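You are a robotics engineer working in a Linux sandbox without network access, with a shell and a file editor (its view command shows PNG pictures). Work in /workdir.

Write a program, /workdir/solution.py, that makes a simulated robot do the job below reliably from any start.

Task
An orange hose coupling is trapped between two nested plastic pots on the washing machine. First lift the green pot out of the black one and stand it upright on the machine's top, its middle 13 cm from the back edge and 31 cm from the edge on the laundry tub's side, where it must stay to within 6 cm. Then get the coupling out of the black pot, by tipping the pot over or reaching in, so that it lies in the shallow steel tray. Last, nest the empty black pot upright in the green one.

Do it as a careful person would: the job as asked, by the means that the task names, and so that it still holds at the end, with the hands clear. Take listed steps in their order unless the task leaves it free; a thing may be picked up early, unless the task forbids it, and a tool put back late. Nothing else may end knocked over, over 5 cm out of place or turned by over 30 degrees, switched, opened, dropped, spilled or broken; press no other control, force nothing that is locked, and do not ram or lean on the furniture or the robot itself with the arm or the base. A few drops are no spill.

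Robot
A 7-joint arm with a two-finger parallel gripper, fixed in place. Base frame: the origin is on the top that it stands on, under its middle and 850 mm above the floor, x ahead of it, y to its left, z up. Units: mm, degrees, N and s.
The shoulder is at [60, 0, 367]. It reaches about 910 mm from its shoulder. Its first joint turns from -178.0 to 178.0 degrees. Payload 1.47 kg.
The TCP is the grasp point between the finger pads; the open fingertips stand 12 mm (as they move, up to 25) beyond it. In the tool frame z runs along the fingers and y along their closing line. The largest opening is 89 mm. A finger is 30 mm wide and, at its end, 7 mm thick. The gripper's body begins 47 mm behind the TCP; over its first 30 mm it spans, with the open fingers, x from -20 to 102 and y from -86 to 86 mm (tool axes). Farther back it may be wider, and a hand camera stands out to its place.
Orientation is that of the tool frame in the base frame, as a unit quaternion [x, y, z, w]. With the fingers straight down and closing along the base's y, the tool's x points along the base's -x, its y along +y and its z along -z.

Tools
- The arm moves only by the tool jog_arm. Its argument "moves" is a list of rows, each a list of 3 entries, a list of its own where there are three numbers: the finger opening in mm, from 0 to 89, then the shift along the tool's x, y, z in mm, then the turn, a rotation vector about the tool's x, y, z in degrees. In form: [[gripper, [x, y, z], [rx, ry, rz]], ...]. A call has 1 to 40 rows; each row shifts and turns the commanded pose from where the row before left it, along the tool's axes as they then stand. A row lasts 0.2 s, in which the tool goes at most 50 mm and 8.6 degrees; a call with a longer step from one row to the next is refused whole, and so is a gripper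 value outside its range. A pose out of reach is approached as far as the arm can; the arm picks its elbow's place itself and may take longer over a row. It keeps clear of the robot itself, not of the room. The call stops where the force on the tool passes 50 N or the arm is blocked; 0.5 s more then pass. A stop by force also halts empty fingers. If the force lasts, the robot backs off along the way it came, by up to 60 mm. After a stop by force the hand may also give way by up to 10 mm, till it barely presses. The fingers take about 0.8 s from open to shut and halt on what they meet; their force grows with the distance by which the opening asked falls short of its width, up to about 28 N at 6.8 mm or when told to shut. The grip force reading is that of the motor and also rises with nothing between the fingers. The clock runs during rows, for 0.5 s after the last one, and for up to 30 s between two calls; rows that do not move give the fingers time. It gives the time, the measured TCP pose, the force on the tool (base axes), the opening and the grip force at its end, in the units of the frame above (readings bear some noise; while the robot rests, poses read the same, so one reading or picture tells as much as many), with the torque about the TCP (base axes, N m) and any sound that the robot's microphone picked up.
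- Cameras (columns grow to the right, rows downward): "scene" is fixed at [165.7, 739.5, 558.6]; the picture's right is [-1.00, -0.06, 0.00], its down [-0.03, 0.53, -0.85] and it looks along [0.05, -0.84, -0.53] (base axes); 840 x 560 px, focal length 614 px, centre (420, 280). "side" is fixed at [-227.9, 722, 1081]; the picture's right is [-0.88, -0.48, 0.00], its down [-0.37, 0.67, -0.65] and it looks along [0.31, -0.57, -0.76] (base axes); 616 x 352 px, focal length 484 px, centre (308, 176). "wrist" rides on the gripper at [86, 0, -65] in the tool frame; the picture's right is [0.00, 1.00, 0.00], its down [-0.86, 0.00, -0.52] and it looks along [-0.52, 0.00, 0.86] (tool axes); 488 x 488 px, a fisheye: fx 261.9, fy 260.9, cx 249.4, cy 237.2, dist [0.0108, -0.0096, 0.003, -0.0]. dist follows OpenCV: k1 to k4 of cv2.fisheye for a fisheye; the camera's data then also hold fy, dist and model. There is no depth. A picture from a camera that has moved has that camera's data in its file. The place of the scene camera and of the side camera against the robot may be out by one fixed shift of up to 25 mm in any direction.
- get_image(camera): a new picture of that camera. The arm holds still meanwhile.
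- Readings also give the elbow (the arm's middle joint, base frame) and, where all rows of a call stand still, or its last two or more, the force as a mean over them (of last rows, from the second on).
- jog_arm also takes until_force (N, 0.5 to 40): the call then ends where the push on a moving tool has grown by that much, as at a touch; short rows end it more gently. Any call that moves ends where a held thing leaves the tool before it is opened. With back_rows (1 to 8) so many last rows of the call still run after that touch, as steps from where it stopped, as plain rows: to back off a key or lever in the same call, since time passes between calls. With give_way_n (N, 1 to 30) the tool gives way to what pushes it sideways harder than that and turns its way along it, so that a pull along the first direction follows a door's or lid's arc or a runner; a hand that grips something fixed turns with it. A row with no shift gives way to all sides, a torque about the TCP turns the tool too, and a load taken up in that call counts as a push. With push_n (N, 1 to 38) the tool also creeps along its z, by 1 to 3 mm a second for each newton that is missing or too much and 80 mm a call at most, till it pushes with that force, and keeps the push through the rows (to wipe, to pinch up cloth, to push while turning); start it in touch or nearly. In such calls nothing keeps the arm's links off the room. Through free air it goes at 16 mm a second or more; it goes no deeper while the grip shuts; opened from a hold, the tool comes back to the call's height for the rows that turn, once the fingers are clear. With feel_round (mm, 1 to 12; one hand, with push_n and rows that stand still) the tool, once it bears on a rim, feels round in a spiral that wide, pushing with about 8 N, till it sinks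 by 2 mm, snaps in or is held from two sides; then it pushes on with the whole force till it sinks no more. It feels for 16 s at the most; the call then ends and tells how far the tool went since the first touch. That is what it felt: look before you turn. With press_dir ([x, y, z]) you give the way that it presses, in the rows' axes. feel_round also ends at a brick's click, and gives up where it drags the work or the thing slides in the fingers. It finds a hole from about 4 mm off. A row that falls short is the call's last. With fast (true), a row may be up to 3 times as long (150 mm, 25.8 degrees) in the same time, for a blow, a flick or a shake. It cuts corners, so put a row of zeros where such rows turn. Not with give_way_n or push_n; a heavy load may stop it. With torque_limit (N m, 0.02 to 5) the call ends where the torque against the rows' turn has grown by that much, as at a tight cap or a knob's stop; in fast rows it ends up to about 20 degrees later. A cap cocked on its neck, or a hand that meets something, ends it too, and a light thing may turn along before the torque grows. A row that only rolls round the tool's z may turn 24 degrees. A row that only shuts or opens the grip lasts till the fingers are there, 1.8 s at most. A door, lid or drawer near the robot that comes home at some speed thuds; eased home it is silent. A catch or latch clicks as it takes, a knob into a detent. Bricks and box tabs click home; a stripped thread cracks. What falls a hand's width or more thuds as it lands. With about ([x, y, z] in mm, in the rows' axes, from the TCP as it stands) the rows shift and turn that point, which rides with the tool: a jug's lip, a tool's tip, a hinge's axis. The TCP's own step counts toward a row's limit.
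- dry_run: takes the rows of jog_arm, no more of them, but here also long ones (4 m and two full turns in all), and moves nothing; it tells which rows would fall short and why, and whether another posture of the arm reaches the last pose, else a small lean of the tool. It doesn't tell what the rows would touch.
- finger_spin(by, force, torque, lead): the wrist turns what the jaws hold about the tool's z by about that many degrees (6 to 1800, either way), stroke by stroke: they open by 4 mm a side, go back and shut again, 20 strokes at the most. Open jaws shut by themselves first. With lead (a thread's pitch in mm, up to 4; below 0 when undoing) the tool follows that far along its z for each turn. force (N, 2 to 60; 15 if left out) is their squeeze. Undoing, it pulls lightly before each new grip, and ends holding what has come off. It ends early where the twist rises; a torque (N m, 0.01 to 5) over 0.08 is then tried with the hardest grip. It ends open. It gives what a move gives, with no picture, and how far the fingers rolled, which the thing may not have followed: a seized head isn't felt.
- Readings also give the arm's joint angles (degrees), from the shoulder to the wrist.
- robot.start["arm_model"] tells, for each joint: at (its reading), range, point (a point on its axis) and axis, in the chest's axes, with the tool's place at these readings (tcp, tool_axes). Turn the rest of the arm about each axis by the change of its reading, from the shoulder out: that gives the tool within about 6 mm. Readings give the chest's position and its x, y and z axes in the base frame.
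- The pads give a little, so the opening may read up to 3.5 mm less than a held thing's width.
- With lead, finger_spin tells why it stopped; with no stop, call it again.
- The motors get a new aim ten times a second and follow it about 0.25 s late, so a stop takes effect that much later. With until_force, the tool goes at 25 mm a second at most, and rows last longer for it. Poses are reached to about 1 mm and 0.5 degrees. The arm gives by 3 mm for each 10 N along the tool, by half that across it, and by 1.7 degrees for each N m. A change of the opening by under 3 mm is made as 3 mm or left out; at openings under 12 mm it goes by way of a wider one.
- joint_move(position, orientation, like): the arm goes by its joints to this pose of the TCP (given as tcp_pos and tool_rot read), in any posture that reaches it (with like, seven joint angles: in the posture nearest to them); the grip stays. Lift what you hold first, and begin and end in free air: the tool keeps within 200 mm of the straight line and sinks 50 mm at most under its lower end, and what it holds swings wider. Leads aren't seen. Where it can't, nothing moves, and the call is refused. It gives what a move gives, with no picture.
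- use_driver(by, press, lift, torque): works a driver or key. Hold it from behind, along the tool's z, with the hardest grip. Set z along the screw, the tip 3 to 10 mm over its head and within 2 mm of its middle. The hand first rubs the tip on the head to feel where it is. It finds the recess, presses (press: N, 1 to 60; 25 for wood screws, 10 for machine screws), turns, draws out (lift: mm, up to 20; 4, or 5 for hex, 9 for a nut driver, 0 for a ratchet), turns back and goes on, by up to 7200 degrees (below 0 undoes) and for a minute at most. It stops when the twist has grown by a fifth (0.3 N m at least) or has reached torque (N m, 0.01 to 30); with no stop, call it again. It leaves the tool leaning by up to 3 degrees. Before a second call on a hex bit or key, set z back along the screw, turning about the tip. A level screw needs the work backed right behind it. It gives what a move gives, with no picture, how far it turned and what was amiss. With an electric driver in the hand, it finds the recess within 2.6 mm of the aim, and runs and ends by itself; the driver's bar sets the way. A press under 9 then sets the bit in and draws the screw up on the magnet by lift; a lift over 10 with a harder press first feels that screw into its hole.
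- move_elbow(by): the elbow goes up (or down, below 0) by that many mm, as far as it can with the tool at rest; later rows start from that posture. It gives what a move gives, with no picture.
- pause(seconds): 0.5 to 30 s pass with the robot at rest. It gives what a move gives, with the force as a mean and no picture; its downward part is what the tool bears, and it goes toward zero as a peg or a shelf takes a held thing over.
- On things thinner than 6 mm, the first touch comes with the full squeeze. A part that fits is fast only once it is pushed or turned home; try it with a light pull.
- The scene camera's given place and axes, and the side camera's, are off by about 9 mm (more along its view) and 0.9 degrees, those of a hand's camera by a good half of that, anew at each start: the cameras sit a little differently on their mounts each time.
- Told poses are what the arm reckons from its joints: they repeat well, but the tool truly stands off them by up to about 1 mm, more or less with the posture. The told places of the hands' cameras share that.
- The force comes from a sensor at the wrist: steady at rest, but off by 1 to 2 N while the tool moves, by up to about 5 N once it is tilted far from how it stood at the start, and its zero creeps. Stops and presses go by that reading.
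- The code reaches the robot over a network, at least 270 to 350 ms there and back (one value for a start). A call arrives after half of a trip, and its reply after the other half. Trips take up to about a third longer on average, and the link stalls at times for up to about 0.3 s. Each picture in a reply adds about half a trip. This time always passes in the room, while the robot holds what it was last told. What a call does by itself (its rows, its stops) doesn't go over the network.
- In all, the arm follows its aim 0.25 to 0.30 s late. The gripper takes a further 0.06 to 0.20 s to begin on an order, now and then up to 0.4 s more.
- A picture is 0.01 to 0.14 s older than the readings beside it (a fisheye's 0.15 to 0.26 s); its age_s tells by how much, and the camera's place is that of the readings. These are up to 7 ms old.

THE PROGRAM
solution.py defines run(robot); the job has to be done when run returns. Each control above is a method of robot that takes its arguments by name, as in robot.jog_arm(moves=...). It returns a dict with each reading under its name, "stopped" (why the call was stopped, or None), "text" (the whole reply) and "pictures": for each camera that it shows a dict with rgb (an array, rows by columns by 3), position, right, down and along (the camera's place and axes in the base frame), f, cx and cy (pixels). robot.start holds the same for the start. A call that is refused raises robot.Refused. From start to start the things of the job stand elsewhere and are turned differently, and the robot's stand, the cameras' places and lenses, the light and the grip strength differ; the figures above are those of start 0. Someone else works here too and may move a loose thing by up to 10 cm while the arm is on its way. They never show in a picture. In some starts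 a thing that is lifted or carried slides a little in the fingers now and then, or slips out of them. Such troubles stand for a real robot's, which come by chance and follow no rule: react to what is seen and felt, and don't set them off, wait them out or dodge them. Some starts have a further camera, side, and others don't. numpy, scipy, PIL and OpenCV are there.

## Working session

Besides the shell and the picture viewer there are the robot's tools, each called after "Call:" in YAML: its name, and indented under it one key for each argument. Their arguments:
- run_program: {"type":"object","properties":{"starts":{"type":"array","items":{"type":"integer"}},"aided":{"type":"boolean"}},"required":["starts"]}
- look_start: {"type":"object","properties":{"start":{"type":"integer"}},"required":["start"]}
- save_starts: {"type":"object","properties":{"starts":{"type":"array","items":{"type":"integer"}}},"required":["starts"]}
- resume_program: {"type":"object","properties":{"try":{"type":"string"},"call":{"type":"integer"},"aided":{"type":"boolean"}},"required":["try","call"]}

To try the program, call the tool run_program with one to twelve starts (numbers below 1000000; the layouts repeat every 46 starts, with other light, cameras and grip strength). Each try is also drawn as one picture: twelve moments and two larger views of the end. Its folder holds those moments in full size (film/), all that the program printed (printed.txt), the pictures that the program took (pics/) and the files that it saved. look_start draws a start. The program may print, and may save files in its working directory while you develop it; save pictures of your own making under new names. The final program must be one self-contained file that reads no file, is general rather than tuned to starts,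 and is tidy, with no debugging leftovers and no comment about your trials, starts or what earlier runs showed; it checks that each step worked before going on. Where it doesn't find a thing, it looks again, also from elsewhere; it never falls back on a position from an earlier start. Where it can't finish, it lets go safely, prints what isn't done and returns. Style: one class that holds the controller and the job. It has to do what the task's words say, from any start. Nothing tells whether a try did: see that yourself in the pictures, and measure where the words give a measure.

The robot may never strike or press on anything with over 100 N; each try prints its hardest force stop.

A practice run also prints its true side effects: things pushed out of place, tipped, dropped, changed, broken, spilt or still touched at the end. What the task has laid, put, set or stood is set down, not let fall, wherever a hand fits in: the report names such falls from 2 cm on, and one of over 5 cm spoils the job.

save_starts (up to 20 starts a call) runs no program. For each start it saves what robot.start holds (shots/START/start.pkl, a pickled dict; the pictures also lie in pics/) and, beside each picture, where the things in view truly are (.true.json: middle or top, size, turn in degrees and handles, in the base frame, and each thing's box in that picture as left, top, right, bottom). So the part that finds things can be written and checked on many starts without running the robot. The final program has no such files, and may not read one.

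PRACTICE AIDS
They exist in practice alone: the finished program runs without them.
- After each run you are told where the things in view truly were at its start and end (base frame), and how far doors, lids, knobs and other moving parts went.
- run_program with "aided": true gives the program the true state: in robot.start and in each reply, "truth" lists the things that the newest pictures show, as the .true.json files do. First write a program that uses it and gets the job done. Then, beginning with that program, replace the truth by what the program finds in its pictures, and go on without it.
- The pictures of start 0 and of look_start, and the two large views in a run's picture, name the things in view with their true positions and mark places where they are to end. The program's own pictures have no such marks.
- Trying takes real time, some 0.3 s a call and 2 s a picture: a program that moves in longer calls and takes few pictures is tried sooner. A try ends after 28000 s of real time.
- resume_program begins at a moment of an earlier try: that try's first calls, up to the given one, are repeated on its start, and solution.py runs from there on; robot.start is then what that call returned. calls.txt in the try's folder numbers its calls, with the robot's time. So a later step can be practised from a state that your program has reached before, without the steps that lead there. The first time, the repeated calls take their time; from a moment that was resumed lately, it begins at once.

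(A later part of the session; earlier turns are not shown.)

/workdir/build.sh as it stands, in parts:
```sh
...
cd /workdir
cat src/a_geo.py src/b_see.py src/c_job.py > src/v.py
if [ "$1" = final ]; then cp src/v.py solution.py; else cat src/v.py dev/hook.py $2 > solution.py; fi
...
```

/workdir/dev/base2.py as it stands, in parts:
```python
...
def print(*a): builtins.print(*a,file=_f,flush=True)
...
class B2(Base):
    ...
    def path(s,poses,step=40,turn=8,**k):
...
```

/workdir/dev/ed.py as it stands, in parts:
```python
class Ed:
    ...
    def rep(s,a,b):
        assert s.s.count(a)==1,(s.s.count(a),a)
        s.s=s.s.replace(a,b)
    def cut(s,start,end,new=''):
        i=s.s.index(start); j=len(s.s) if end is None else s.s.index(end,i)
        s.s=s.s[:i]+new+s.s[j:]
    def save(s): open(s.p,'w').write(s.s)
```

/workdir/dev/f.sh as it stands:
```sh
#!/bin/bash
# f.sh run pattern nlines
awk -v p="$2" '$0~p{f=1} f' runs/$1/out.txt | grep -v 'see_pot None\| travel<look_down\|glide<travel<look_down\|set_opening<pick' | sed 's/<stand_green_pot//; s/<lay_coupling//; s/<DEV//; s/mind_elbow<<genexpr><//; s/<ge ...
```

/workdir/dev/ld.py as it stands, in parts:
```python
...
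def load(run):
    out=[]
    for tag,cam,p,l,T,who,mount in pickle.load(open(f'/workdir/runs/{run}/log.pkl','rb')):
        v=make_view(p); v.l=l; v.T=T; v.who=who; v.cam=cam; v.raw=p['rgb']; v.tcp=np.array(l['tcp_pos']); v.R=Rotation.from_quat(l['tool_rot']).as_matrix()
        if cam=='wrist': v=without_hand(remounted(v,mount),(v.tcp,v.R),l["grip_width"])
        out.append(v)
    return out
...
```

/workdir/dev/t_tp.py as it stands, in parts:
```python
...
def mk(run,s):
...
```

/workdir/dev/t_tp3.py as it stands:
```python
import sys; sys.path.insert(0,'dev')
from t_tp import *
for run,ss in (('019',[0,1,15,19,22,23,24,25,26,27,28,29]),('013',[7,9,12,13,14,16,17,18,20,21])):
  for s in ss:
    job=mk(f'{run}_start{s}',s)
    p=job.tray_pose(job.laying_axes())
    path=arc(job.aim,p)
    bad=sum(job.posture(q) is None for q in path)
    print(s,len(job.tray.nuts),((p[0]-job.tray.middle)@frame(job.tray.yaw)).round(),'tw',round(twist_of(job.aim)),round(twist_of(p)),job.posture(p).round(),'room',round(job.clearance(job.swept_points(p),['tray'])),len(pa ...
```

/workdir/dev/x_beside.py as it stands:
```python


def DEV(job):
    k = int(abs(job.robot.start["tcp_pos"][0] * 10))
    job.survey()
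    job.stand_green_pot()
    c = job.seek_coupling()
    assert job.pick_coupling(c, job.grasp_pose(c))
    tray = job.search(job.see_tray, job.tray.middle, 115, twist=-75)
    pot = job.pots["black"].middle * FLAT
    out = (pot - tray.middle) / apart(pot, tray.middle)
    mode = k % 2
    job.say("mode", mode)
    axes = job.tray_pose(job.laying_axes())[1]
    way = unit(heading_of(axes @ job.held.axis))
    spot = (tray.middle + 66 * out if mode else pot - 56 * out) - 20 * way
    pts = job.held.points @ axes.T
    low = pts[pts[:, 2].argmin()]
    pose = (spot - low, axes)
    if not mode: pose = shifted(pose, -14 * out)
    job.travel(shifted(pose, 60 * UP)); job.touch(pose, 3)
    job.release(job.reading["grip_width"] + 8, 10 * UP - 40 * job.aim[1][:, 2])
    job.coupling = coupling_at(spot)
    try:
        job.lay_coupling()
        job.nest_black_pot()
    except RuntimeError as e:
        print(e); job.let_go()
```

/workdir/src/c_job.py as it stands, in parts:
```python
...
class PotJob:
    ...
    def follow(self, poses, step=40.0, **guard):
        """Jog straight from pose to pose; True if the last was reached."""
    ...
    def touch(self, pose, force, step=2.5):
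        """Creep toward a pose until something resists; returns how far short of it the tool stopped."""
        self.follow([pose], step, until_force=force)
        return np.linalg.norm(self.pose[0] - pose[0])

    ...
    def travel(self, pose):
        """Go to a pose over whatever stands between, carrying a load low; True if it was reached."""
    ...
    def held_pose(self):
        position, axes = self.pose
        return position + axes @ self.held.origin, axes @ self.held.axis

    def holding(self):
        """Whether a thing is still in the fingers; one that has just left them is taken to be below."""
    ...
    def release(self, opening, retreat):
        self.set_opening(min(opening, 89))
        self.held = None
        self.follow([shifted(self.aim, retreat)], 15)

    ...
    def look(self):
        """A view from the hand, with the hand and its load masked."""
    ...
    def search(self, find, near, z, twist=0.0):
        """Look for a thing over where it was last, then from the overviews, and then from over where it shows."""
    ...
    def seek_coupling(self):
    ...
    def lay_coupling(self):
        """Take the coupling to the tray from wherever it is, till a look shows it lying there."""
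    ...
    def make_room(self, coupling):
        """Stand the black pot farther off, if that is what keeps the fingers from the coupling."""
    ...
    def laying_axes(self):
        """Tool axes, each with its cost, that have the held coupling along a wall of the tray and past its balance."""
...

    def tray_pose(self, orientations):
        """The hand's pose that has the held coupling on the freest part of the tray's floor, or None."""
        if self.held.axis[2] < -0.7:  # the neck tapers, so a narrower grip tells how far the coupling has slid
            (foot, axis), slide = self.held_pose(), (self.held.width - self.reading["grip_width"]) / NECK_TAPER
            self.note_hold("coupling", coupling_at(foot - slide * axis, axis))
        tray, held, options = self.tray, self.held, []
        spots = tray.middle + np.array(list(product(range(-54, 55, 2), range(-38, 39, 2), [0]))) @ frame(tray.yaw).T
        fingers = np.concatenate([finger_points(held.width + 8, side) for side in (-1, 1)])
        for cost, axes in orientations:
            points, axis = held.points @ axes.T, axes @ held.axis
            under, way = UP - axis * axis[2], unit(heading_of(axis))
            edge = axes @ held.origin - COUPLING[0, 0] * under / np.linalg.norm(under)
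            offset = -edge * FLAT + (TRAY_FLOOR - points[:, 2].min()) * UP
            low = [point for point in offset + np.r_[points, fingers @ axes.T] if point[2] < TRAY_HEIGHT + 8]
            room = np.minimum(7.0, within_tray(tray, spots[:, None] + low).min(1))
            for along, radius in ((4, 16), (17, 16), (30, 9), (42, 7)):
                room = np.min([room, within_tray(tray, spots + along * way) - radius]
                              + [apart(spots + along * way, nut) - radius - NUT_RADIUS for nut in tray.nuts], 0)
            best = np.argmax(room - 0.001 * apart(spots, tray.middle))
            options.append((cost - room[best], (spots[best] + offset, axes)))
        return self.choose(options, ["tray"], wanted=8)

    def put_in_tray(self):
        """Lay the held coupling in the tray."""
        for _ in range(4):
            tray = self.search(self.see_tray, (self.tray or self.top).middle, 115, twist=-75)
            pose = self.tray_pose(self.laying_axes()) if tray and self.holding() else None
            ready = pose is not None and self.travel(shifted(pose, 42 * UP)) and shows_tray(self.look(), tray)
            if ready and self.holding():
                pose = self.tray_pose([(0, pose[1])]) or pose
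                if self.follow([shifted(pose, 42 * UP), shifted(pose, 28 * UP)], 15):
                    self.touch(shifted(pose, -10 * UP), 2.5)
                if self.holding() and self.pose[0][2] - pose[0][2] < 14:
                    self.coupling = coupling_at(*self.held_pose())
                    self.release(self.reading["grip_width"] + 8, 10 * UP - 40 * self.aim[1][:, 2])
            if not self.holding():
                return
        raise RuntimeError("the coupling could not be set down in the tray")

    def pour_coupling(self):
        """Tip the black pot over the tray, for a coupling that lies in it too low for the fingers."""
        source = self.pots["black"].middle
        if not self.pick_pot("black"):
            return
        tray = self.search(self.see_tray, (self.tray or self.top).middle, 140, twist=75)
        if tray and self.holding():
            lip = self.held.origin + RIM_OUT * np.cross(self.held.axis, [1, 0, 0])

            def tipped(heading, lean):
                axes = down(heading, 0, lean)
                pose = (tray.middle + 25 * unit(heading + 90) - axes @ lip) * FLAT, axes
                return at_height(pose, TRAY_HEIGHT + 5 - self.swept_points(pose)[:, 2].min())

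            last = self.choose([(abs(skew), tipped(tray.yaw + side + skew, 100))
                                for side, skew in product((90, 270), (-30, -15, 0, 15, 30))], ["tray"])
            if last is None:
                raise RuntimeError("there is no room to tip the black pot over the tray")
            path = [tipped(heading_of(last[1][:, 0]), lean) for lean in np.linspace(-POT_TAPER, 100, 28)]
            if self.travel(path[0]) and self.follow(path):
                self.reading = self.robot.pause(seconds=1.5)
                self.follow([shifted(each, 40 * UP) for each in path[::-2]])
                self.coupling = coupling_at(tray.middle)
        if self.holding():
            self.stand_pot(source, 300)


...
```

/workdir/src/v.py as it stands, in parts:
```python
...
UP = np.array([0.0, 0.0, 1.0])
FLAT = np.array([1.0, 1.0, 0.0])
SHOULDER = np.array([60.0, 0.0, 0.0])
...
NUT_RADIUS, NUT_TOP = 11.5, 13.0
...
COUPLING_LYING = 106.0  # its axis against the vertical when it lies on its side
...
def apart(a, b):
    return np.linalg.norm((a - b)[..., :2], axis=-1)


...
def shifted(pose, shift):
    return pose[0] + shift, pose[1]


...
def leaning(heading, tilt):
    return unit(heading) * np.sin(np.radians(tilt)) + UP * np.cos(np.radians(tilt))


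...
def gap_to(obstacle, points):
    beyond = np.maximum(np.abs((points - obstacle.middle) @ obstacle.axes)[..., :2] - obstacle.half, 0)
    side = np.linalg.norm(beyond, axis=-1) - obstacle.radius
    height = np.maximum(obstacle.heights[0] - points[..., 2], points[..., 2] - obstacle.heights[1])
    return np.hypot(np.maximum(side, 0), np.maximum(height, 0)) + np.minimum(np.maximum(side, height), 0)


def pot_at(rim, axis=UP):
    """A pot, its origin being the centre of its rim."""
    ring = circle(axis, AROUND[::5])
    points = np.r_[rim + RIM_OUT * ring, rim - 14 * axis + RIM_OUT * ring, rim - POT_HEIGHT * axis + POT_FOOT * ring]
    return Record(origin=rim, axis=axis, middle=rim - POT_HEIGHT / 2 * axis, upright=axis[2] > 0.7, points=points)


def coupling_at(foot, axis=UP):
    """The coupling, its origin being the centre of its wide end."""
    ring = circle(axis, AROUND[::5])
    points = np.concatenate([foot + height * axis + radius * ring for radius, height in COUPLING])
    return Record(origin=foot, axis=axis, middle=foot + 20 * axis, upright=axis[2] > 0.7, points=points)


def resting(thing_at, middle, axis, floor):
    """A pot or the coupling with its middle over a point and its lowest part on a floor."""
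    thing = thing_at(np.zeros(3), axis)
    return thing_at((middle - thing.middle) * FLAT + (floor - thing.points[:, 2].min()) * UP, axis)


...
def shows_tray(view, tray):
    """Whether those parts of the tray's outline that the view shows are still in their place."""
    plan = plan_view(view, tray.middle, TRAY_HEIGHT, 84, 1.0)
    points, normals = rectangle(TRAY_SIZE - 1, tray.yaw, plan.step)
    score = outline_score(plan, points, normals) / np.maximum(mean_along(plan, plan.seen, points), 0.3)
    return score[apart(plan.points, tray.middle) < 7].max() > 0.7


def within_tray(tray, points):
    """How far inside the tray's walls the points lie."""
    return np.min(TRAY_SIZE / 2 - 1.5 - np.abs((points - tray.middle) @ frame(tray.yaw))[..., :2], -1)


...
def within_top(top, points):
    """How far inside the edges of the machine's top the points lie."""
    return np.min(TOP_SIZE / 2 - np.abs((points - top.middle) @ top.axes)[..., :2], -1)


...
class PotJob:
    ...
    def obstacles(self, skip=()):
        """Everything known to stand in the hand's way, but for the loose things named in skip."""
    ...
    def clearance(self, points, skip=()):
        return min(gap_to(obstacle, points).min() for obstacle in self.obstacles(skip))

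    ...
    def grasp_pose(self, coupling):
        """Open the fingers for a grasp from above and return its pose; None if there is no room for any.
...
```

Call:
run_program:
  starts: [0,14,15,1,8,24]
  aided: true

```text
start 0: the program ran to its end; ended at 266 s after 105 calls; force stops 0; side effects: none; picture: runs/022_start0/film.png
truly, at the start (base frame, mm): plastic pot middle [173.0, 252.0, 93.0], turned -135.0 degrees; washing machine top top [180.0, -67.0, 0.0], turned -135.0 degrees; parts tray middle [300.0, 110.0, 11.0], turned -135.0 degrees; plastic pot middle [172.0, 252.0, 41.0], turned -135.0 degrees; sponge middle [413.0, -3.0, 16.0]; tap spout middle [759.0, 273.0, 280.0], turned to 0.0 degrees (shut 0.0, open 60.0); hex nut middle [304.0, 108.0, 8.0], turned -115.0 degrees; hex nut middle [317.0, 142.0, 8.0], turned -135.0 degrees; hex nut middle [269.0, 94.0, 8.0], turned -95.0 degrees; cold tap middle [770.0, 173.0, 81.0], turned to 0.0 degrees (shut 0.0, open 85.0)
truly, at the end (base frame, mm): plastic pot middle [284.0, -176.0, 41.0], turned 137.0 degrees; washing machine top top [180.0, -67.0, 0.0], turned -135.0 degrees; hose coupling middle [307.0, 82.0, 19.0], turned 133.0 degrees; parts tray middle [300.0, 110.0, 11.0], turned -135.0 degrees; plastic pot middle [284.0, -177.0, 66.0], turned 137.0 degrees; hand towel middle [209.0, -342.0, 447.0], its own corners [[287.0, -257.0, 334.0], [123.0, -407.0, 339.0], [138.0, -422.0, 332.0], [294.0, -271.0, 338.0]], 6% lying open; sponge middle [413.0, -3.0, 16.0]; hex nut middle [269.0, 94.0, 8.0], turned -95.0 degrees; hex nut middle [304.0, 108.0, 8.0], turned -115.0 degrees; hex nut middle [318.0, 142.0, 8.0], turned -135.0 degrees
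truly, parts that move: tap spout turns from 0 (shut) to 60 (open) degrees: 0 at the start, 0 to 0 on the way, 0 at the end; cold tap turns from 0 (shut) to 85 (open) degrees: 0 at the start, 0 to 0 on the way, 0 at the end; washing machine soap drawer slides from 0 (shut) to 200 (open) mm: 0 at the start, 0 to 0 on the way, 0 at the end; washing machine program dial turns from 0 (shut) to 315 (open) degrees: 0 at the start, 0 to 0 on the way, 0 at the end

start 14: the program ran to its end; ended at 269 s after 106 calls; force stops 0; side effects: none; picture: runs/022_start14/film.png
truly, at the start (base frame, mm): plastic pot middle [267.0, 238.0, 93.0], turned -135.0 degrees; washing machine top top [251.0, 4.0, 0.0], turned -135.0 degrees; parts tray middle [394.0, 97.0, 11.0], turned -135.0 degrees; plastic pot middle [267.0, 238.0, 41.0], turned -135.0 degrees; hand towel middle [280.0, -271.0, 447.0], its own corners [[359.0, -188.0, 332.0], [195.0, -338.0, 339.0], [210.0, -353.0, 332.0], [367.0, -198.0, 339.0]], 6% lying open; hex nut middle [363.0, 81.0, 8.0], turned -95.0 degrees; sponge middle [507.0, -16.0, 16.0]; hex nut middle [398.0, 94.0, 8.0], turned -115.0 degrees
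truly, at the end (base frame, mm): plastic pot middle [345.0, -108.0, 41.0], turned 157.0 degrees; washing machine top top [251.0, 4.0, 0.0], turned -135.0 degrees; hose coupling middle [397.0, 65.0, 19.0], turned 128.0 degrees; parts tray middle [392.0, 95.0, 11.0], turned -136.0 degrees; plastic pot middle [345.0, -108.0, 67.0], turned 159.0 degrees; hex nut middle [362.0, 79.0, 8.0], turned -96.0 degrees; hex nut middle [397.0, 91.0, 8.0], turned -116.0 degrees; sponge middle [507.0, -16.0, 16.0]; hex nut middle [410.0, 126.0, 8.0], turned -136.0 degrees; hand towel middle [280.0, -271.0, 447.0], its own corners [[359.0, -188.0, 332.0], [195.0, -338.0, 339.0], [210.0, -353.0, 332.0], [367.0, -198.0, 339.0]], 6% lying open
truly, parts that move: washing machine soap drawer slides from 0 (shut) to 200 (open) mm: 0 at the start, 0 to 0 on the way, 0 at the end; washing machine program dial turns from 0 (shut) to 315 (open) degrees: 0 at the start, 0 to 0 on the way, 0 at the end

start 15: the program ran to its end; ended at 286 s after 112 calls; force stops 0; side effects: none; picture: runs/022_start15/film.png
truly, at the start (base frame, mm): plastic pot middle [284.0, 30.0, 93.0], turned 180.0 degrees; washing machine top top [180.0, -125.0, 0.0], turned 180.0 degrees; parts tray middle [274.0, -160.0, 11.0], turned 180.0 degrees; plastic pot middle [284.0, 30.0, 41.0], turned 180.0 degrees
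truly, at the end (base frame, mm): plastic pot middle [171.0, -259.0, 41.0], turned 112.0 degrees; washing machine top top [180.0, -125.0, 0.0], turned 180.0 degrees; hose coupling middle [255.0, -187.0, 19.0], turned 94.0 degrees; parts tray middle [274.0, -161.0, 11.0], turned -180.0 degrees; plastic pot middle [171.0, -259.0, 68.0], turned 106.0 degrees; hex nut middle [241.0, -151.0, 8.0], turned -140.0 degrees; hex nut middle [275.0, -165.0, 8.0], turned -159.0 degrees; sponge middle [274.0, -320.0, 16.0]; hex nut middle [309.0, -150.0, 8.0], turned -180.0 degrees; hand towel middle [6.0, -340.0, 447.0], its own corners [[121.0, -334.0, 334.0], [-100.0, -325.0, 339.0], [-101.0, -346.0, 332.0], [117.0, -350.0, 338.0]], 6% lying open
truly, parts that move: washing machine soap drawer slides from 0 (shut) to 200 (open) mm: 0 at the start, 0 to 0 on the way, 0 at the end; washing machine program dial turns from 0 (shut) to 315 (open) degrees: 0 at the start, 0 to 0 on the way, 0 at the end; washing machine drum turns from 0 (shut) to 120 (open) degrees: 0 at the start, 0 to 0 on the way, 0 at the end

start 1: the program ran to its end; ended at 298 s after 124 calls; force stops 0; side effects: none; picture: runs/022_start1/film.png
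truly, at the start (base frame, mm): plastic pot middle [186.0, 228.0, 93.0], turned -135.0 degrees; washing machine top top [180.0, 4.0, 0.0], turned -135.0 degrees; parts tray middle [313.0, 87.0, 11.0], turned -135.0 degrees; plastic pot middle [186.0, 228.0, 41.0], turned -135.0 degrees; hex nut middle [283.0, 71.0, 8.0], turned -95.0 degrees; hex nut middle [317.0, 84.0, 8.0], turned -115.0 degrees; hex nut middle [331.0, 119.0, 8.0], turned -135.0 degrees; sponge middle [426.0, -26.0, 16.0]; washing machine program dial middle [-21.0, 212.0, -73.0], turned to 0.0 degrees (shut 0.0, open 315.0); washing machine soap drawer middle [172.0, 275.0, -80.0], slid to 0.0 (shut 0.0, open 200.0); hand towel middle [209.0, -272.0, 447.0], its own corners [[287.0, -186.0, 334.0], [123.0, -336.0, 339.0], [137.0, -352.0, 332.0], [294.0, -200.0, 338.0]], 6% lying open
truly, at the end (base frame, mm): plastic pot middle [271.0, -108.0, 41.0], turned 137.0 degrees; washing machine top top [180.0, 4.0, 0.0], turned -135.0 degrees; hose coupling middle [319.0, 54.0, 17.0], turned 115.0 degrees; parts tray middle [312.0, 84.0, 11.0], turned -136.0 degrees; plastic pot middle [272.0, -107.0, 66.0], turned 137.0 degrees; hex nut middle [281.0, 68.0, 8.0], turned -96.0 degrees; hex nut middle [316.0, 81.0, 8.0], turned -115.0 degrees; sponge middle [426.0, -26.0, 16.0]; hex nut middle [330.0, 116.0, 8.0], turned -136.0 degrees; hand towel middle [209.0, -272.0, 447.0], its own corners [[287.0, -186.0, 334.0], [123.0, -336.0, 339.0], [137.0, -352.0, 332.0], [294.0, -200.0, 338.0]], 6% lying open; washing machine soap drawer middle [172.0, 275.0, -80.0], slid to 0.0 (shut 0.0, open 200.0)
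truly, parts that move: washing machine program dial turns from 0 (shut) to 315 (open) degrees: 0 at the start, 0 to 0 on the way, 0 at the end; washing machine soap drawer slides from 0 (shut) to 200 (open) mm: 0 at the start, 0 to 0 on the way, 0 at the end

start 8: the program ran to its end; ended at 273 s after 103 calls; force stops 0; side effects: none; picture: runs/022_start8/film.png
truly, at the start (base frame, mm): plastic pot middle [206.0, 288.0, 93.0], turned -135.0 degrees; washing machine top top [216.0, -32.0, 0.0], turned -135.0 degrees; parts tray middle [334.0, 147.0, 11.0], turned -135.0 degrees; plastic pot middle [206.0, 289.0, 41.0], turned -135.0 degrees; tap spout middle [795.0, 308.0, 280.0], turned to 0.0 degrees (shut 0.0, open 60.0); hex nut middle [351.0, 179.0, 8.0], turned -135.0 degrees; hex nut middle [338.0, 144.0, 8.0], turned -115.0 degrees; hex nut middle [303.0, 131.0, 8.0], turned -95.0 degrees
truly, at the end (base frame, mm): plastic pot middle [315.0, -141.0, 41.0], turned 141.0 degrees; washing machine top top [216.0, -32.0, 0.0], turned -135.0 degrees; hose coupling middle [343.0, 121.0, 17.0], turned 119.0 degrees; parts tray middle [334.0, 147.0, 11.0], turned -135.0 degrees; plastic pot middle [315.0, -141.0, 67.0], turned 139.0 degrees; sponge middle [447.0, 34.0, 16.0]; hex nut middle [304.0, 131.0, 8.0], turned -95.0 degrees; hex nut middle [337.0, 146.0, 8.0], turned -115.0 degrees; hex nut middle [352.0, 179.0, 8.0], turned -135.0 degrees; hand towel middle [244.0, -307.0, 447.0], its own corners [[322.0, -221.0, 334.0], [159.0, -371.0, 339.0], [173.0, -387.0, 332.0], [330.0, -235.0, 338.0]], 6% lying open; washing machine soap drawer middle [207.0, 239.0, -80.0], slid to 0.0 (shut 0.0, open 200.0); washing machine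 program dial middle [15.0, 176.0, -73.0], turned to 0.0 degrees (shut 0.0, open 315.0)
truly, parts that move: tap spout turns from 0 (shut) to 60 (open) degrees: 0 at the start, 0 to 0 on the way, 0 at the end; washing machine soap drawer slides from 0 (shut) to 200 (open) mm: 0 at the start, 0 to 0 on the way, 0 at the end; washing machine program dial turns from 0 (shut) to 315 (open) degrees: 0 at the start, 0 to 0 on the way, 0 at the end; washing machine power button slides from 0 (shut) to 2 (open) mm: -0 at the start, -0 to -0 on the way, -0 at the end

start 24: the program ran to its end; ended at 253 s after 103 calls; force stops 0; side effects: none; picture: runs/022_start24/film.png
truly, at the start (base frame, mm): plastic pot middle [231.0, 203.0, 93.0], turned -135.0 degrees; washing machine top top [216.0, -32.0, 0.0], turned -135.0 degrees; parts tray middle [358.0, 62.0, 11.0], turned -135.0 degrees; plastic pot middle [231.0, 203.0, 41.0], turned -135.0 degrees
truly, at the end (base frame, mm): plastic pot middle [305.0, -142.0, 41.0], turned 150.0 degrees; washing machine top top [216.0, -32.0, 0.0], turned -135.0 degrees; hose coupling middle [365.0, 32.0, 19.0], turned 135.0 degrees; parts tray middle [359.0, 62.0, 11.0], turned -135.0 degrees; plastic pot middle [232.0, 203.0, 41.0], turned -134.0 degrees; hex nut middle [363.0, 60.0, 8.0], turned -114.0 degrees; hex nut middle [329.0, 45.0, 8.0], turned -95.0 degrees; hex nut middle [377.0, 93.0, 8.0], turned -135.0 degrees; sponge middle [472.0, -52.0, 16.0]; washing machine soap drawer middle [207.0, 239.0, -80.0], slid to 0.0 (shut 0.0, open 200.0); hand towel middle [244.0, -307.0, 447.0], its own corners [[322.0, -221.0, 334.0], [159.0, -371.0, 339.0], [173.0, -387.0, 332.0], [330.0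, -235.0, 338.0]], 6% lying open
truly, parts that move: washing machine soap drawer slides from 0 (shut) to 200 (open) mm: 0 at the start, 0 to 0 on the way, 0 at the end; washing machine program dial turns from 0 (shut) to 315 (open) degrees: 0 at the start, 0 to 0 on the way, 0 at the end; washing machine power button slides from 0 (shut) to 2 (open) mm: -0 at the start, -0 to -0 on the way, -0 at the end
the coupling could not be set down in the tray
```

```bash
cd /workdir && for s in 0 14 15 1 8 24; do echo == $s; awk '/# mode/{f=1} f' runs/022_start$s/out.txt | grep -E "see_coupling|set_opening<take|touch<put_in|make_room.*touch|touch.*make_room|blocked|left the|REFUSED|joi " | sed 's/<lay_coupling//; s/<DEV//; s/stopped in row/STOP/' | cut -c1-105 | head -14; done; dev/f.sh 022_start24 "set_opening<take<pick_coupling<lay" 22 160
```

```text
== 0
  # see_coupling top [260.2,162.4,13.6] up=False 0.4
  # see_coupling top [255.8,165.0,13.6] up=False 1.4
177 jog set_opening<take<pick_coupling [259,161,25] F[0,0,0] w47.2 [42,22,-11,166,-29,-8,112] 
193 jog touch<put_in_tray [306,83,36] F[0,0,1] w46.4 [14,19,-9,163,-54,-4,104] STOP 10: the force on the 
  # see_coupling tray [307.5,84.2,16.6] up=False 0.4
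226 jog set_opening<take<pick_pot<nest_black_pot [134,270,86] F[0,0,0] w9.6 [11,11,61,161,-55,25,58] 
== 14
  # see_coupling top [355.0,153.0,13.6] up=False 0.7
  # see_coupling top [355.1,152.4,13.6] up=False 0.6
  # see_coupling top [354.0,157.2,13.6] up=False 1.3
190 jog set_opening<take<pick_coupling [354,151,25] F[0,-1,3] w49.7 [26,24,0,154,-1,1,74] 
206 jog touch<put_in_tray [398,68,36] F[0,0,1] w49.7 [13,23,-1,152,2,5,55] STOP 11: the force on the tool
  # see_coupling tray [395.2,65.5,16.6] up=False 0.3
237 jog set_opening<take<pick_pot<nest_black_pot [233,266,87] F[0,0,0] w6.1 [37,9,20,156,-40,22,45] 
== 15
  # see_coupling top [285.4,-92.6,13.6] up=False 0.7
  # see_coupling top [285.3,-92.2,13.6] up=False 0.6
  # see_coupling top [285.2,-88.8,13.6] up=False 0.9
191 jog set_opening<take<pick_coupling [282,-92,23] F[0,0,1] w49.7 [-19,21,-6,170,-11,-11,74] 
208 jog touch<put_in_tray [258,-184,36] F[0,0,0] w49.7 [-41,18,-2,166,-4,-4,49] STOP 9: the force on the 
  # see_coupling tray [254.4,-184.0,16.6] up=False 0.6
241 jog set_opening<take<pick_pot<nest_black_pot [277,75,88] F[0,0,1] w6.8 [-18,-4,39,173,-32,15,44] 
== 1
  # see_coupling top [236.4,172.5,13.6] up=False 0.4
  # see_coupling top [233.9,175.7,13.6] up=False 0.4
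166 jog set_opening<take<pick_coupling [235,171,25] F[0,0,0] w47.2 [56,24,-26,163,-64,-12,143] 
183 jog touch<put_in_tray [321,57,45] F[0,0,0] w47.5 [2,16,0,165,-38,-1,84] STOP 6: the force on the tool
198 jog touch<put_in_tray [322,57,45] F[0,0,1] w47.5 [0,16,0,164,-49,0,94] STOP 6: the force on the tool 
212 jog touch<put_in_tray [330,62,45] F[0,0,1] w47.5 [-12,18,11,161,-56,4,100] STOP 6: the force on the t
227 jog touch<put_in_tray [319,55,36] F[0,0,1] w47.5 [8,19,-7,164,-44,-3,90] STOP 11: the force on the to
  # see_coupling tray [319.3,54.8,16.6] up=False 0.3
258 jog set_opening<take<pick_pot<nest_black_pot [150,247,86] F[0,0,0] w9.2 [17,4,51,165,-46,20,52] 
== 8
  # see_coupling top [261.0,235.2,13.6] up=False 0.6
  # see_coupling top [261.0,235.4,13.6] up=False 0.7
  # see_coupling top [260.4,237.6,13.6] up=False 0.6
186 jog set_opening<take<pick_coupling [260,234,25] F[0,0,0] w49.7 [49,23,-2,158,-11,-1,105] 
205 jog touch<put_in_tray [343,119,28] F[0,0,1] w49.7 [23,22,-1,159,-6,-1,73] STOP 14: the force on the t
  # see_coupling tray [343.5,120.9,16.6] up=False 0.4
234 jog set_opening<take<pick_pot<nest_black_pot [170,307,86] F[0,0,0] w9.2 [53,11,17,154,-40,22,46] 
== 24
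  # see_coupling top [281.5,145.4,13.6] up=False 0.6
  # see_coupling top [280.3,150.5,13.6] up=False 0.4
177 jog set_opening<take<pick_coupling [282,144,24] F[0,0,0] w47.2 [33,23,-13,161,-57,-6,126] 
195 jog touch<put_in_tray [367,30,46] F[0,0,0] w46.4 [-36,22,28,154,-61,12,97] STOP 5: the force on the t
203 joi swing_to<travel<look_down_on<search [323,131,200] F[0,0,0] w46.4 [26,-22,1,162,0,40,90] 
216 jog touch<put_in_tray [367,31,46] F[0,0,1] w46.0 [4,18,1,160,-2,3,53] STOP 6: the force on the tool c
231 jog touch<put_in_tray [368,31,46] F[0,0,0] w46.0 [7,18,-1,160,0,3,51] STOP 6: the force on the tool c
246 jog touch<put_in_tray [370,32,46] F[0,0,0] w46.0 [8,18,-1,159,6,3,47] STOP 6: the force on the tool c
177 jog set_opening<take<pick_coupling [282,144,24] F[0,0,0] w47.2 [33,23,-13,161,-57,-6,126] 
179 jog take<pick_coupling [281,144,40] F[0,0,0] w47.2 [22,18,-2,163,-54,-1,122] 
181 jog rise_to<travel<look_down_on<search [281,144,126] F[0,0,0] w47.2 [-8,-16,50,169,30,24,61] 
PIC14 look_down_on<search<put_in_tray [(plas,[305,-142,41],0),(hose,[322,134,106],85),(part,[358,62,11],0),(plas,[232,203,41],0)]
191 jog travel<put_in_tray [367,30,68] F[0,0,0] w46.4 [-42,17,37,158,-48,13,87] 
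PIC15 put_in_tray [(plas,[305,-142,41],0),(hose,[365,32,60],88),(part,[358,62,11],0),(plas,[232,203,41],0)]
193 jog put_in_tray [368,30,54] F[0,0,0] w46.4 [-39,20,32,155,-57,13,94] 
195 jog touch<put_in_tray [367,30,46] F[0,0,0] w46.4 [-36,22,28,154,-61,12,97] STOP 5: touch
196 jog rise_to<travel<look_down_on<search [367,30,68] F[0,0,0] w46.4 [-44,17,38,157,-48,14,87] 
201 jog rise_to<travel<look_down_on<search [323,133,200] F[0,0,0] w46.4 [-20,-32,51,160,34,47,64] 
203 joi swing_to<travel<look_down_on<search [323,131,200] F[0,0,0] w46.4 [26,-22,1,162,0,40,90] 
PIC16 look_down_on<search<put_in_tray [(plas,[305,-142,41],0),(hose,[321,133,107],88),(part,[359,62,11],0),(plas,[232,203,41],0)]
212 jog travel<put_in_tray [367,32,69] F[0,0,0] w46.0 [4,11,2,161,-2,8,53] 
PIC17 put_in_tray [(plas,[305,-142,41],0),(hose,[365,34,61],88),(part,[359,62,11],0),(plas,[232,203,41],0)]
214 jog put_in_tray [368,31,55] F[0,0,0] w46.0 [4,15,1,160,-2,5,53] 
216 jog touch<put_in_tray [367,31,46] F[0,0,1] w46.0 [4,18,1,160,-2,3,53] STOP 6: touch
217 jog rise_to<travel<look_down_on<search [367,32,68] F[0,0,0] w46.0 [4,11,2,161,-2,8,53] 
PIC18 look_down_on<search<put_in_tray [(plas,[305,-142,41],0),(hose,[321,134,107],88),(part,[359,62,11],0),(plas,[232,203,41],0)]
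227 jog travel<put_in_tray [369,32,70] F[0,0,0] w46.0 [8,11,-2,161,0,8,52] 
PIC19 put_in_tray [(plas,[305,-142,41],0),(hose,[366,33,61],88),(part,[359,62,11],0),(plas,[232,203,41],0)]
228 jog put_in_tray [369,32,56] F[0,0,0] w46.0 [7,15,-1,160,0,5,51] 
231 jog touch<put_in_tray [368,31,46] F[0,0,0] w46.0 [7,18,-1,160,0,3,51] STOP 6: touch
```

```bash
cd /workdir && python - <<'EOF'
import sys; sys.path.insert(0,'dev')
from ed import Ed
e=Ed('c_job.py')
e.rep('''    def tray_pose(self, orientations):
        """The hand's pose that has the held coupling on the freest part of the tray's floor, or None."""''',
'''    def tray_pose(self, orientations, margin):
        """The hand's pose that has the held coupling on the tray's floor, a margin off the walls; or None."""''')
e.cut('            room = np.minimum(7.0, within_tray(tray, spots[:, None] + low).min(1))','            best = np.argmax(room','''            body = spots[:, None] + np.outer((4, 17, 30, 42), way)
            radii = np.array([16, 16, 9, 7])
            walls = np.c_[within_tray(tray, spots[:, None] + low), within_tray(tray, body) - radii].min(1)
            nuts = [(apart(body, nut) - radii - NUT_RADIUS).min(1) for nut in tray.nuts]
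            room = np.min([np.minimum(7.0, 3 * (walls - margin)), *nuts], 0)
''')
e.cut('    def put_in_tray(self):','    def pour_coupling(self):','''    def put_in_tray(self):
        """Lay the held coupling in the tray, each time farther from the walls if something stops it early."""
        for margin, tolerance in ((1.5, 14), (4, 14), (8, 14), (12, 24)):
            tray = self.search(self.see_tray, (self.tray or self.top).middle, 115, twist=-75)
            pose = self.tray_pose(self.laying_axes(), margin) if tray and self.holding() else None
            ready = pose is not None and self.travel(shifted(pose, 42 * UP)) and shows_tray(self.look(), tray)
            if ready and self.holding():
                pose = self.tray_pose([(0, pose[1])], margin) or pose
                if self.follow([shifted(pose, 42 * UP), shifted(pose, 28 * UP)], 15):
                    self.touch(shifted(pose, -10 * UP), 2.5)
                if self.holding() and self.pose[0][2] - pose[0][2] < tolerance:
                    self.coupling = coupling_at(*self.held_pose())
                    self.release(self.reading["grip_width"] + 8, 10 * UP - 40 * self.aim[1][:, 2])
            if not self.holding():
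                return
        raise RuntimeError("the coupling could not be set down in the tray")

''')
e.save()
s=open('dev/x_beside.py').read()
s=s.replace("job.tray_pose(job.laying_axes())","job.tray_pose(job.laying_axes(), 2)")
s=s.replace("    try:\n        job.lay_coupling()","    try:\n        if k // 2 % 3: job.make_room(job.seek_coupling())\n        job.lay_coupling()")
open('dev/x_beside.py','w').write(s)
s=open('dev/t_tp3.py').read().replace("job.laying_axes())","job.laying_axes(),1.5)"); open('dev/t_tp3.py','w').write(s)
import pickle
print([(s,k%2,k//2%3) for s in (1,3,5,6,8,9,11,13,19,24,26,27,28,29,15,0) for k in [int(abs(pickle.load(open(f'/workdir/shots/{s}/start.pkl','rb'))['tcp_pos'][0]*10))]])
EOF
./build.sh dev dev/x_beside.py; python dev/t_tp3.py | cut -c1-40 | paste - - -
```

```text
[(1, 0, 1), (3, 0, 1), (5, 0, 2), (6, 0, 2), (8, 0, 2), (9, 0, 1), (11, 0, 1), (13, 0, 0), (19, 0, 1), (24, 0, 0), (26, 0, 0), (27, 0, 2), (28, 0, 0), (29, 0, 1), (15, 1, 0), (0, 1, 2)]
1351 solution.py
0 4 [ -4. -24.  48.] tw -93 -64 [ 30.  4	1 5 [ -3. -20.  48.] tw -93 -60 [ 26.  4	15 3 [-19. -24.  48.] tw -89 -62 [-19.  
19 3 [ -2. -26.  48.] tw -92 -62 [ 27.  	22 3 [ -1. -24.  48.] tw 0 -61 [ 26.  42	23 4 [ -2. -24.  48.] tw -90 -54 [ 22.  
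24 4 [ -2. -26.  48.] tw -90 -53 [ 20.  	25 4 [ -1. -26.  48.] tw -88 -67 [ 30.  	26 4 [ -4. -24.  48.] tw -90 -51 [ 20.  
27 4 [ -2. -26.  48.] tw -90 -73 [ 33.  	28 5 [ -4. -18.  49.] tw -92 -61 [ 27.  	29 4 [  1. -26.  48.] tw -91 -51 [ 20.  
7 4 [ -3. -24.  48.] tw -89 -57 [ 23.  4	9 4 [ -4. -24.  48.] tw -90 -53 [ 20.  4	12 4 [ -2. -26.  48.] tw -86 -63 [ 27.  
13 3 [20. 26. 48.] tw -90 -81 [ 39.  47.	14 4 [ -4. -24.  48.] tw -88 -57 [ 23.  	16 3 [ -3. -24.  48.] tw -86 -70 [ 31.  
17 3 [ -4. -24.  48.] tw -91 -63 [ 28.  	18 4 [ -3. -24.  48.] tw -87 -56 [ 22.  	20 3 [ -4. -24.  48.] tw -90 -70 [ 32.  
21 5 [ -3. -24.  48.] tw -88 -52 [ 20.  		
```

Call:
run_program:
  starts: [1,24,0,8,29]
  aided: true

```text
start 1: the program ran to its end; ended at 291 s after 123 calls; force stops 0; side effects: none; picture: runs/023_start1/film.png
truly, at the start (base frame, mm): plastic pot middle [186.0, 228.0, 93.0], turned -135.0 degrees; washing machine top top [180.0, 4.0, 0.0], turned -135.0 degrees; parts tray middle [313.0, 87.0, 11.0], turned -135.0 degrees; plastic pot middle [186.0, 228.0, 41.0], turned -135.0 degrees; hex nut middle [283.0, 71.0, 8.0], turned -95.0 degrees; hex nut middle [317.0, 84.0, 8.0], turned -115.0 degrees; hex nut middle [331.0, 119.0, 8.0], turned -135.0 degrees; sponge middle [426.0, -26.0, 16.0]; washing machine program dial middle [-21.0, 212.0, -73.0], turned to 0.0 degrees (shut 0.0, open 315.0); washing machine soap drawer middle [172.0, 275.0, -80.0], slid to 0.0 (shut 0.0, open 200.0); hand towel middle [209.0, -272.0, 447.0], its own corners [[287.0, -186.0, 334.0], [123.0, -336.0, 339.0], [137.0, -352.0, 332.0], [294.0, -200.0, 338.0]], 6% lying open
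truly, at the end (base frame, mm): plastic pot middle [272.0, -107.0, 41.0], turned 138.0 degrees; washing machine top top [180.0, 4.0, 0.0], turned -135.0 degrees; hose coupling middle [310.0, 110.0, 20.0], turned 53.0 degrees; parts tray middle [313.0, 87.0, 11.0], turned -135.0 degrees; plastic pot middle [272.0, -107.0, 66.0], turned 137.0 degrees; hex nut middle [283.0, 71.0, 8.0], turned -95.0 degrees; hex nut middle [318.0, 84.0, 8.0], turned -115.0 degrees; sponge middle [426.0, -26.0, 16.0]; hex nut middle [331.0, 119.0, 8.0], turned -135.0 degrees; hand towel middle [209.0, -272.0, 447.0], its own corners [[287.0, -186.0, 334.0], [123.0, -336.0, 339.0], [137.0, -352.0, 332.0], [294.0, -200.0, 338.0]], 6% lying open; washing machine soap drawer middle [172.0, 275.0, -80.0], slid to 0.0 (shut 0.0, open 200.0)
truly, parts that move: washing machine program dial turns from 0 (shut) to 315 (open) degrees: 0 at the start, 0 to 0 on the way, 0 at the end; washing machine soap drawer slides from 0 (shut) to 200 (open) mm: 0 at the start, 0 to 0 on the way, 0 at the end

start 24: the program ran to its end; ended at 254 s after 104 calls; force stops 0; side effects: none; picture: runs/023_start24/film.png
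truly, at the start (base frame, mm): plastic pot middle [231.0, 203.0, 93.0], turned -135.0 degrees; washing machine top top [216.0, -32.0, 0.0], turned -135.0 degrees; parts tray middle [358.0, 62.0, 11.0], turned -135.0 degrees; plastic pot middle [231.0, 203.0, 41.0], turned -135.0 degrees
truly, at the end (base frame, mm): plastic pot middle [303.0, -142.0, 41.0], turned 145.0 degrees; washing machine top top [216.0, -32.0, 0.0], turned -135.0 degrees; hose coupling middle [359.0, 30.0, 19.0], turned 129.0 degrees; parts tray middle [357.0, 59.0, 11.0], turned -136.0 degrees; plastic pot middle [304.0, -142.0, 66.0], turned 145.0 degrees; hex nut middle [326.0, 43.0, 8.0], turned -96.0 degrees; hand towel middle [244.0, -307.0, 447.0], its own corners [[322.0, -221.0, 334.0], [159.0, -371.0, 339.0], [173.0, -387.0, 332.0], [330.0, -235.0, 338.0]], 6% lying open; hex nut middle [361.0, 57.0, 8.0], turned -115.0 degrees; sponge middle [472.0, -52.0, 16.0]; hex nut middle [375.0, 91.0, 8.0], turned -136.0 degrees
truly, parts that move: washing machine soap drawer slides from 0 (shut) to 200 (open) mm: 0 at the start, 0 to 0 on the way, 0 at the end; washing machine program dial turns from 0 (shut) to 315 (open) degrees: 0 at the start, 0 to 0 on the way, 0 at the end; washing machine power button slides from 0 (shut) to 2 (open) mm: -0 at the start, -0 to -0 on the way, -0 at the end

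start 0: the program ran to its end; ended at 162 s after 63 calls; force stops 0; side effects: none; picture: runs/023_start0/film.png
truly, at the start (base frame, mm): plastic pot middle [173.0, 252.0, 93.0], turned -135.0 degrees; washing machine top top [180.0, -67.0, 0.0], turned -135.0 degrees; parts tray middle [300.0, 110.0, 11.0], turned -135.0 degrees; plastic pot middle [172.0, 252.0, 41.0], turned -135.0 degrees; sponge middle [413.0, -3.0, 16.0]; tap spout middle [759.0, 273.0, 280.0], turned to 0.0 degrees (shut 0.0, open 60.0); hex nut middle [304.0, 108.0, 8.0], turned -115.0 degrees; hex nut middle [317.0, 142.0, 8.0], turned -135.0 degrees; hex nut middle [269.0, 94.0, 8.0], turned -95.0 degrees; cold tap middle [770.0, 173.0, 81.0], turned to 0.0 degrees (shut 0.0, open 85.0)
truly, at the end (base frame, mm): plastic pot middle [277.0, -175.0, 41.0], turned 135.0 degrees; washing machine top top [180.0, -67.0, 0.0], turned -135.0 degrees; hose coupling middle [257.0, 155.0, 14.0], turned 113.0 degrees; parts tray middle [300.0, 110.0, 11.0], turned -135.0 degrees; plastic pot middle [172.0, 252.0, 41.0], turned -135.0 degrees; hex nut middle [269.0, 94.0, 8.0], turned -95.0 degrees; hex nut middle [317.0, 142.0, 8.0], turned -135.0 degrees; hex nut middle [304.0, 108.0, 8.0], turned -115.0 degrees; washing machine soap drawer middle [172.0, 204.0, -80.0], slid to 0.0 (shut 0.0, open 200.0); washing machine program dial middle [-21.0, 141.0, -73.0], turned to 0.0 degrees (shut 0.0, open 315.0); sponge middle [413.0, -3.0, 16.0]
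truly, parts that move: tap spout turns from 0 (shut) to 60 (open) degrees: 0 at the start, 0 to 0 on the way, 0 at the end; cold tap turns from 0 (shut) to 85 (open) degrees: 0 at the start, 0 to 0 on the way, 0 at the end; washing machine soap drawer slides from 0 (shut) to 200 (open) mm: 0 at the start, 0 to 0 on the way, 0 at the end; washing machine program dial turns from 0 (shut) to 315 (open) degrees: 0 at the start, 0 to 0 on the way, 0 at the end
the coupling is where the hand has no room

start 8: the program ran to its end; ended at 306 s after 123 calls; force stops 0; side effects: none; picture: runs/023_start8/film.png
truly, at the start (base frame, mm): plastic pot middle [206.0, 288.0, 93.0], turned -135.0 degrees; washing machine top top [216.0, -32.0, 0.0], turned -135.0 degrees; parts tray middle [334.0, 147.0, 11.0], turned -135.0 degrees; plastic pot middle [206.0, 289.0, 41.0], turned -135.0 degrees; tap spout middle [795.0, 308.0, 280.0], turned to 0.0 degrees (shut 0.0, open 60.0); hex nut middle [351.0, 179.0, 8.0], turned -135.0 degrees; hex nut middle [338.0, 144.0, 8.0], turned -115.0 degrees; hex nut middle [303.0, 131.0, 8.0], turned -95.0 degrees
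truly, at the end (base frame, mm): plastic pot middle [313.0, -139.0, 41.0], turned 134.0 degrees; washing machine top top [216.0, -32.0, 0.0], turned -135.0 degrees; hose coupling middle [333.0, 167.0, 21.0], turned 64.0 degrees; parts tray middle [334.0, 147.0, 11.0], turned -135.0 degrees; plastic pot middle [313.0, -139.0, 75.0], turned 118.0 degrees; hand towel middle [244.0, -307.0, 447.0], its own corners [[322.0, -221.0, 334.0], [159.0, -371.0, 339.0], [173.0, -387.0, 332.0], [330.0, -235.0, 338.0]], 6% lying open; sponge middle [447.0, 34.0, 16.0]; hex nut middle [303.0, 131.0, 8.0], turned -95.0 degrees; hex nut middle [338.0, 144.0, 8.0], turned -115.0 degrees; hex nut middle [352.0, 179.0, 8.0], turned -135.0 degrees
truly, parts that move: tap spout turns from 0 (shut) to 60 (open) degrees: 0 at the start, 0 to 0 on the way, 0 at the end; washing machine soap drawer slides from 0 (shut) to 200 (open) mm: 0 at the start, 0 to 0 on the way, 0 at the end; washing machine program dial turns from 0 (shut) to 315 (open) degrees: 0 at the start, 0 to 0 on the way, 0 at the end; washing machine power button slides from 0 (shut) to 2 (open) mm: -0 at the start, -0 to -0 on the way, -0 at the end

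start 29: the program ran to its end; ended at 300 s after 122 calls; force stops 0; side effects: none; picture: runs/023_start29/film.png
truly, at the start (base frame, mm): plastic pot middle [216.0, 187.0, 93.0], turned -135.0 degrees; washing machine top top [251.0, 4.0, 0.0], turned -135.0 degrees; parts tray middle [343.0, 46.0, 11.0], turned -135.0 degrees; plastic pot middle [216.0, 187.0, 41.0], turned -135.0 degrees; hex nut middle [361.0, 78.0, 8.0], turned -135.0 degrees; hand towel middle [280.0, -272.0, 447.0], its own corners [[357.0, -186.0, 334.0], [194.0, -336.0, 339.0], [208.0, -351.0, 332.0], [365.0, -200.0, 338.0]], 6% lying open; hex nut middle [347.0, 43.0, 8.0], turned -115.0 degrees; hex nut middle [313.0, 30.0, 8.0], turned -95.0 degrees; sponge middle [456.0, -67.0, 16.0]
truly, at the end (base frame, mm): plastic pot middle [342.0, -96.0, 41.0], turned 164.0 degrees; washing machine top top [251.0, 4.0, 0.0], turned -135.0 degrees; hose coupling middle [376.0, 51.0, 19.0], turned -24.0 degrees; parts tray middle [345.0, 44.0, 11.0], turned -135.0 degrees; plastic pot middle [342.0, -96.0, 68.0], turned 170.0 degrees; hex nut middle [314.0, 28.0, 8.0], turned -95.0 degrees; hex nut middle [348.0, 42.0, 8.0], turned -116.0 degrees; hex nut middle [362.0, 77.0, 8.0], turned -134.0 degrees; sponge middle [456.0, -67.0, 16.0]; hand towel middle [280.0, -272.0, 447.0], its own corners [[357.0, -186.0, 334.0], [194.0, -336.0, 339.0], [208.0, -351.0, 332.0], [365.0, -200.0, 338.0]], 6% lying open; washing machine soap drawer middle [242.0, 275.0, -80.0], slid to 0.0 (shut 0.0, open 200.0); washing machine program dial middle [50.0, 212.0, -73.0], turned to 0.0 degrees (shut 0.0, open 315.0)
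truly, parts that move: washing machine soap drawer slides from 0 (shut) to 200 (open) mm: 0 at the start, 0 to 0 on the way, 0 at the end; washing machine program dial turns from 0 (shut) to 315 (open) degrees: 0 at the start, 0 to 0 on the way, 0 at the end
```

```bash
cd /workdir && cat > dev/t_cover.py <<'EOF'
import sys; sys.path.insert(0,'dev')
from t_tp import *
from multiprocessing import Pool
def one(s):
    rng=np.random.default_rng(s)
    job=mk(f'019_start{s}',s); job.held=None
    def so(o): job.opening=o; job.reading['grip_width']=o
    job.set_opening=so
    pot=job.pots['black']; n=0; res={}; bad=[]
    while n<120:
        p=pot.middle*FLAT+(job.tray.middle-pot.middle*FLAT)*rng.uniform(0.2,0.8)+rng.normal(0,55,3)*FLAT
        c=resting(coupling_at,p,leaning(rng.uniform(0,360),COUPLING_LYING),0.); c.place='top'
        if within_top(job.top,c.middle)<5 or job.clearance(c.points,['black'])<0 or apart(c.points,pot.middle).min()<33: continue
        n+=1
        g=job.grasp_pose(c)
        k='none' if g is None else f'{job.opening}'
        if g is None and apart(pot.middle,c.middle)<120:
            b=job.pots.pop('black'); job.pots['black']=pot_at(np.array([2000,0,81.])); k='room' if job.grasp_pose(c) else 'none2'; job.pots['black']=b
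        res[k]=res.get(k,0)+1
        if k.startswith('none'): bad.append((round(float(gap_to(job.obstacles()[0],c.points).min())),round(float(-within_tray(job.tray,c.points).max())),round(float(apart(c.middle,SHOULDER)))))
    return s,dict(sorted(res.items())),bad[:9]
with Pool(4) as P:
    for r in P.map(one,[0,15,29,25]): print(*r)
EOF
time python dev/t_cover.py
```

```text
0 {'46': 40, '64': 15, 'none': 40, 'none2': 5, 'room': 20} [(110, 3, 205), (74, 7, 239), (166, -43, 295), (201, -23, 329), (134, -43, 252), (112, -23, 250), (113, -24, 257), (148, -2, 317), (133, -6, 287)]
15 {'46': 37, '64': 13, 'none': 51, 'room': 19} [(161, -33, 307), (115, -42, 245), (200, 6, 323), (2, 111, 99), (135, -11, 260), (96, -18, 266), (54, -8, 194), (118, -8, 236), (95, -18, 229)]
29 {'46': 42, '64': 14, 'none': 41, 'none2': 2, 'room': 21} [(137, -30, 242), (136, -25, 239), (96, -2, 208), (184, -10, 312), (166, -32, 279), (144, -35, 247), (225, 2, 349), (222, -19, 319), (219, -33, 323)]
25 {'46': 51, '64': 14, 'none': 38, 'none2': 1, 'room': 16} [(200, 1, 374), (227, -39, 386), (257, -43, 398), (165, -14, 315), (190, -24, 340), (191, -43, 326), (151, -3, 314), (178, -21, 327), (187, -25, 343)]
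real	0m13.406s
user	0m25.133s
sys	0m0.421s
```

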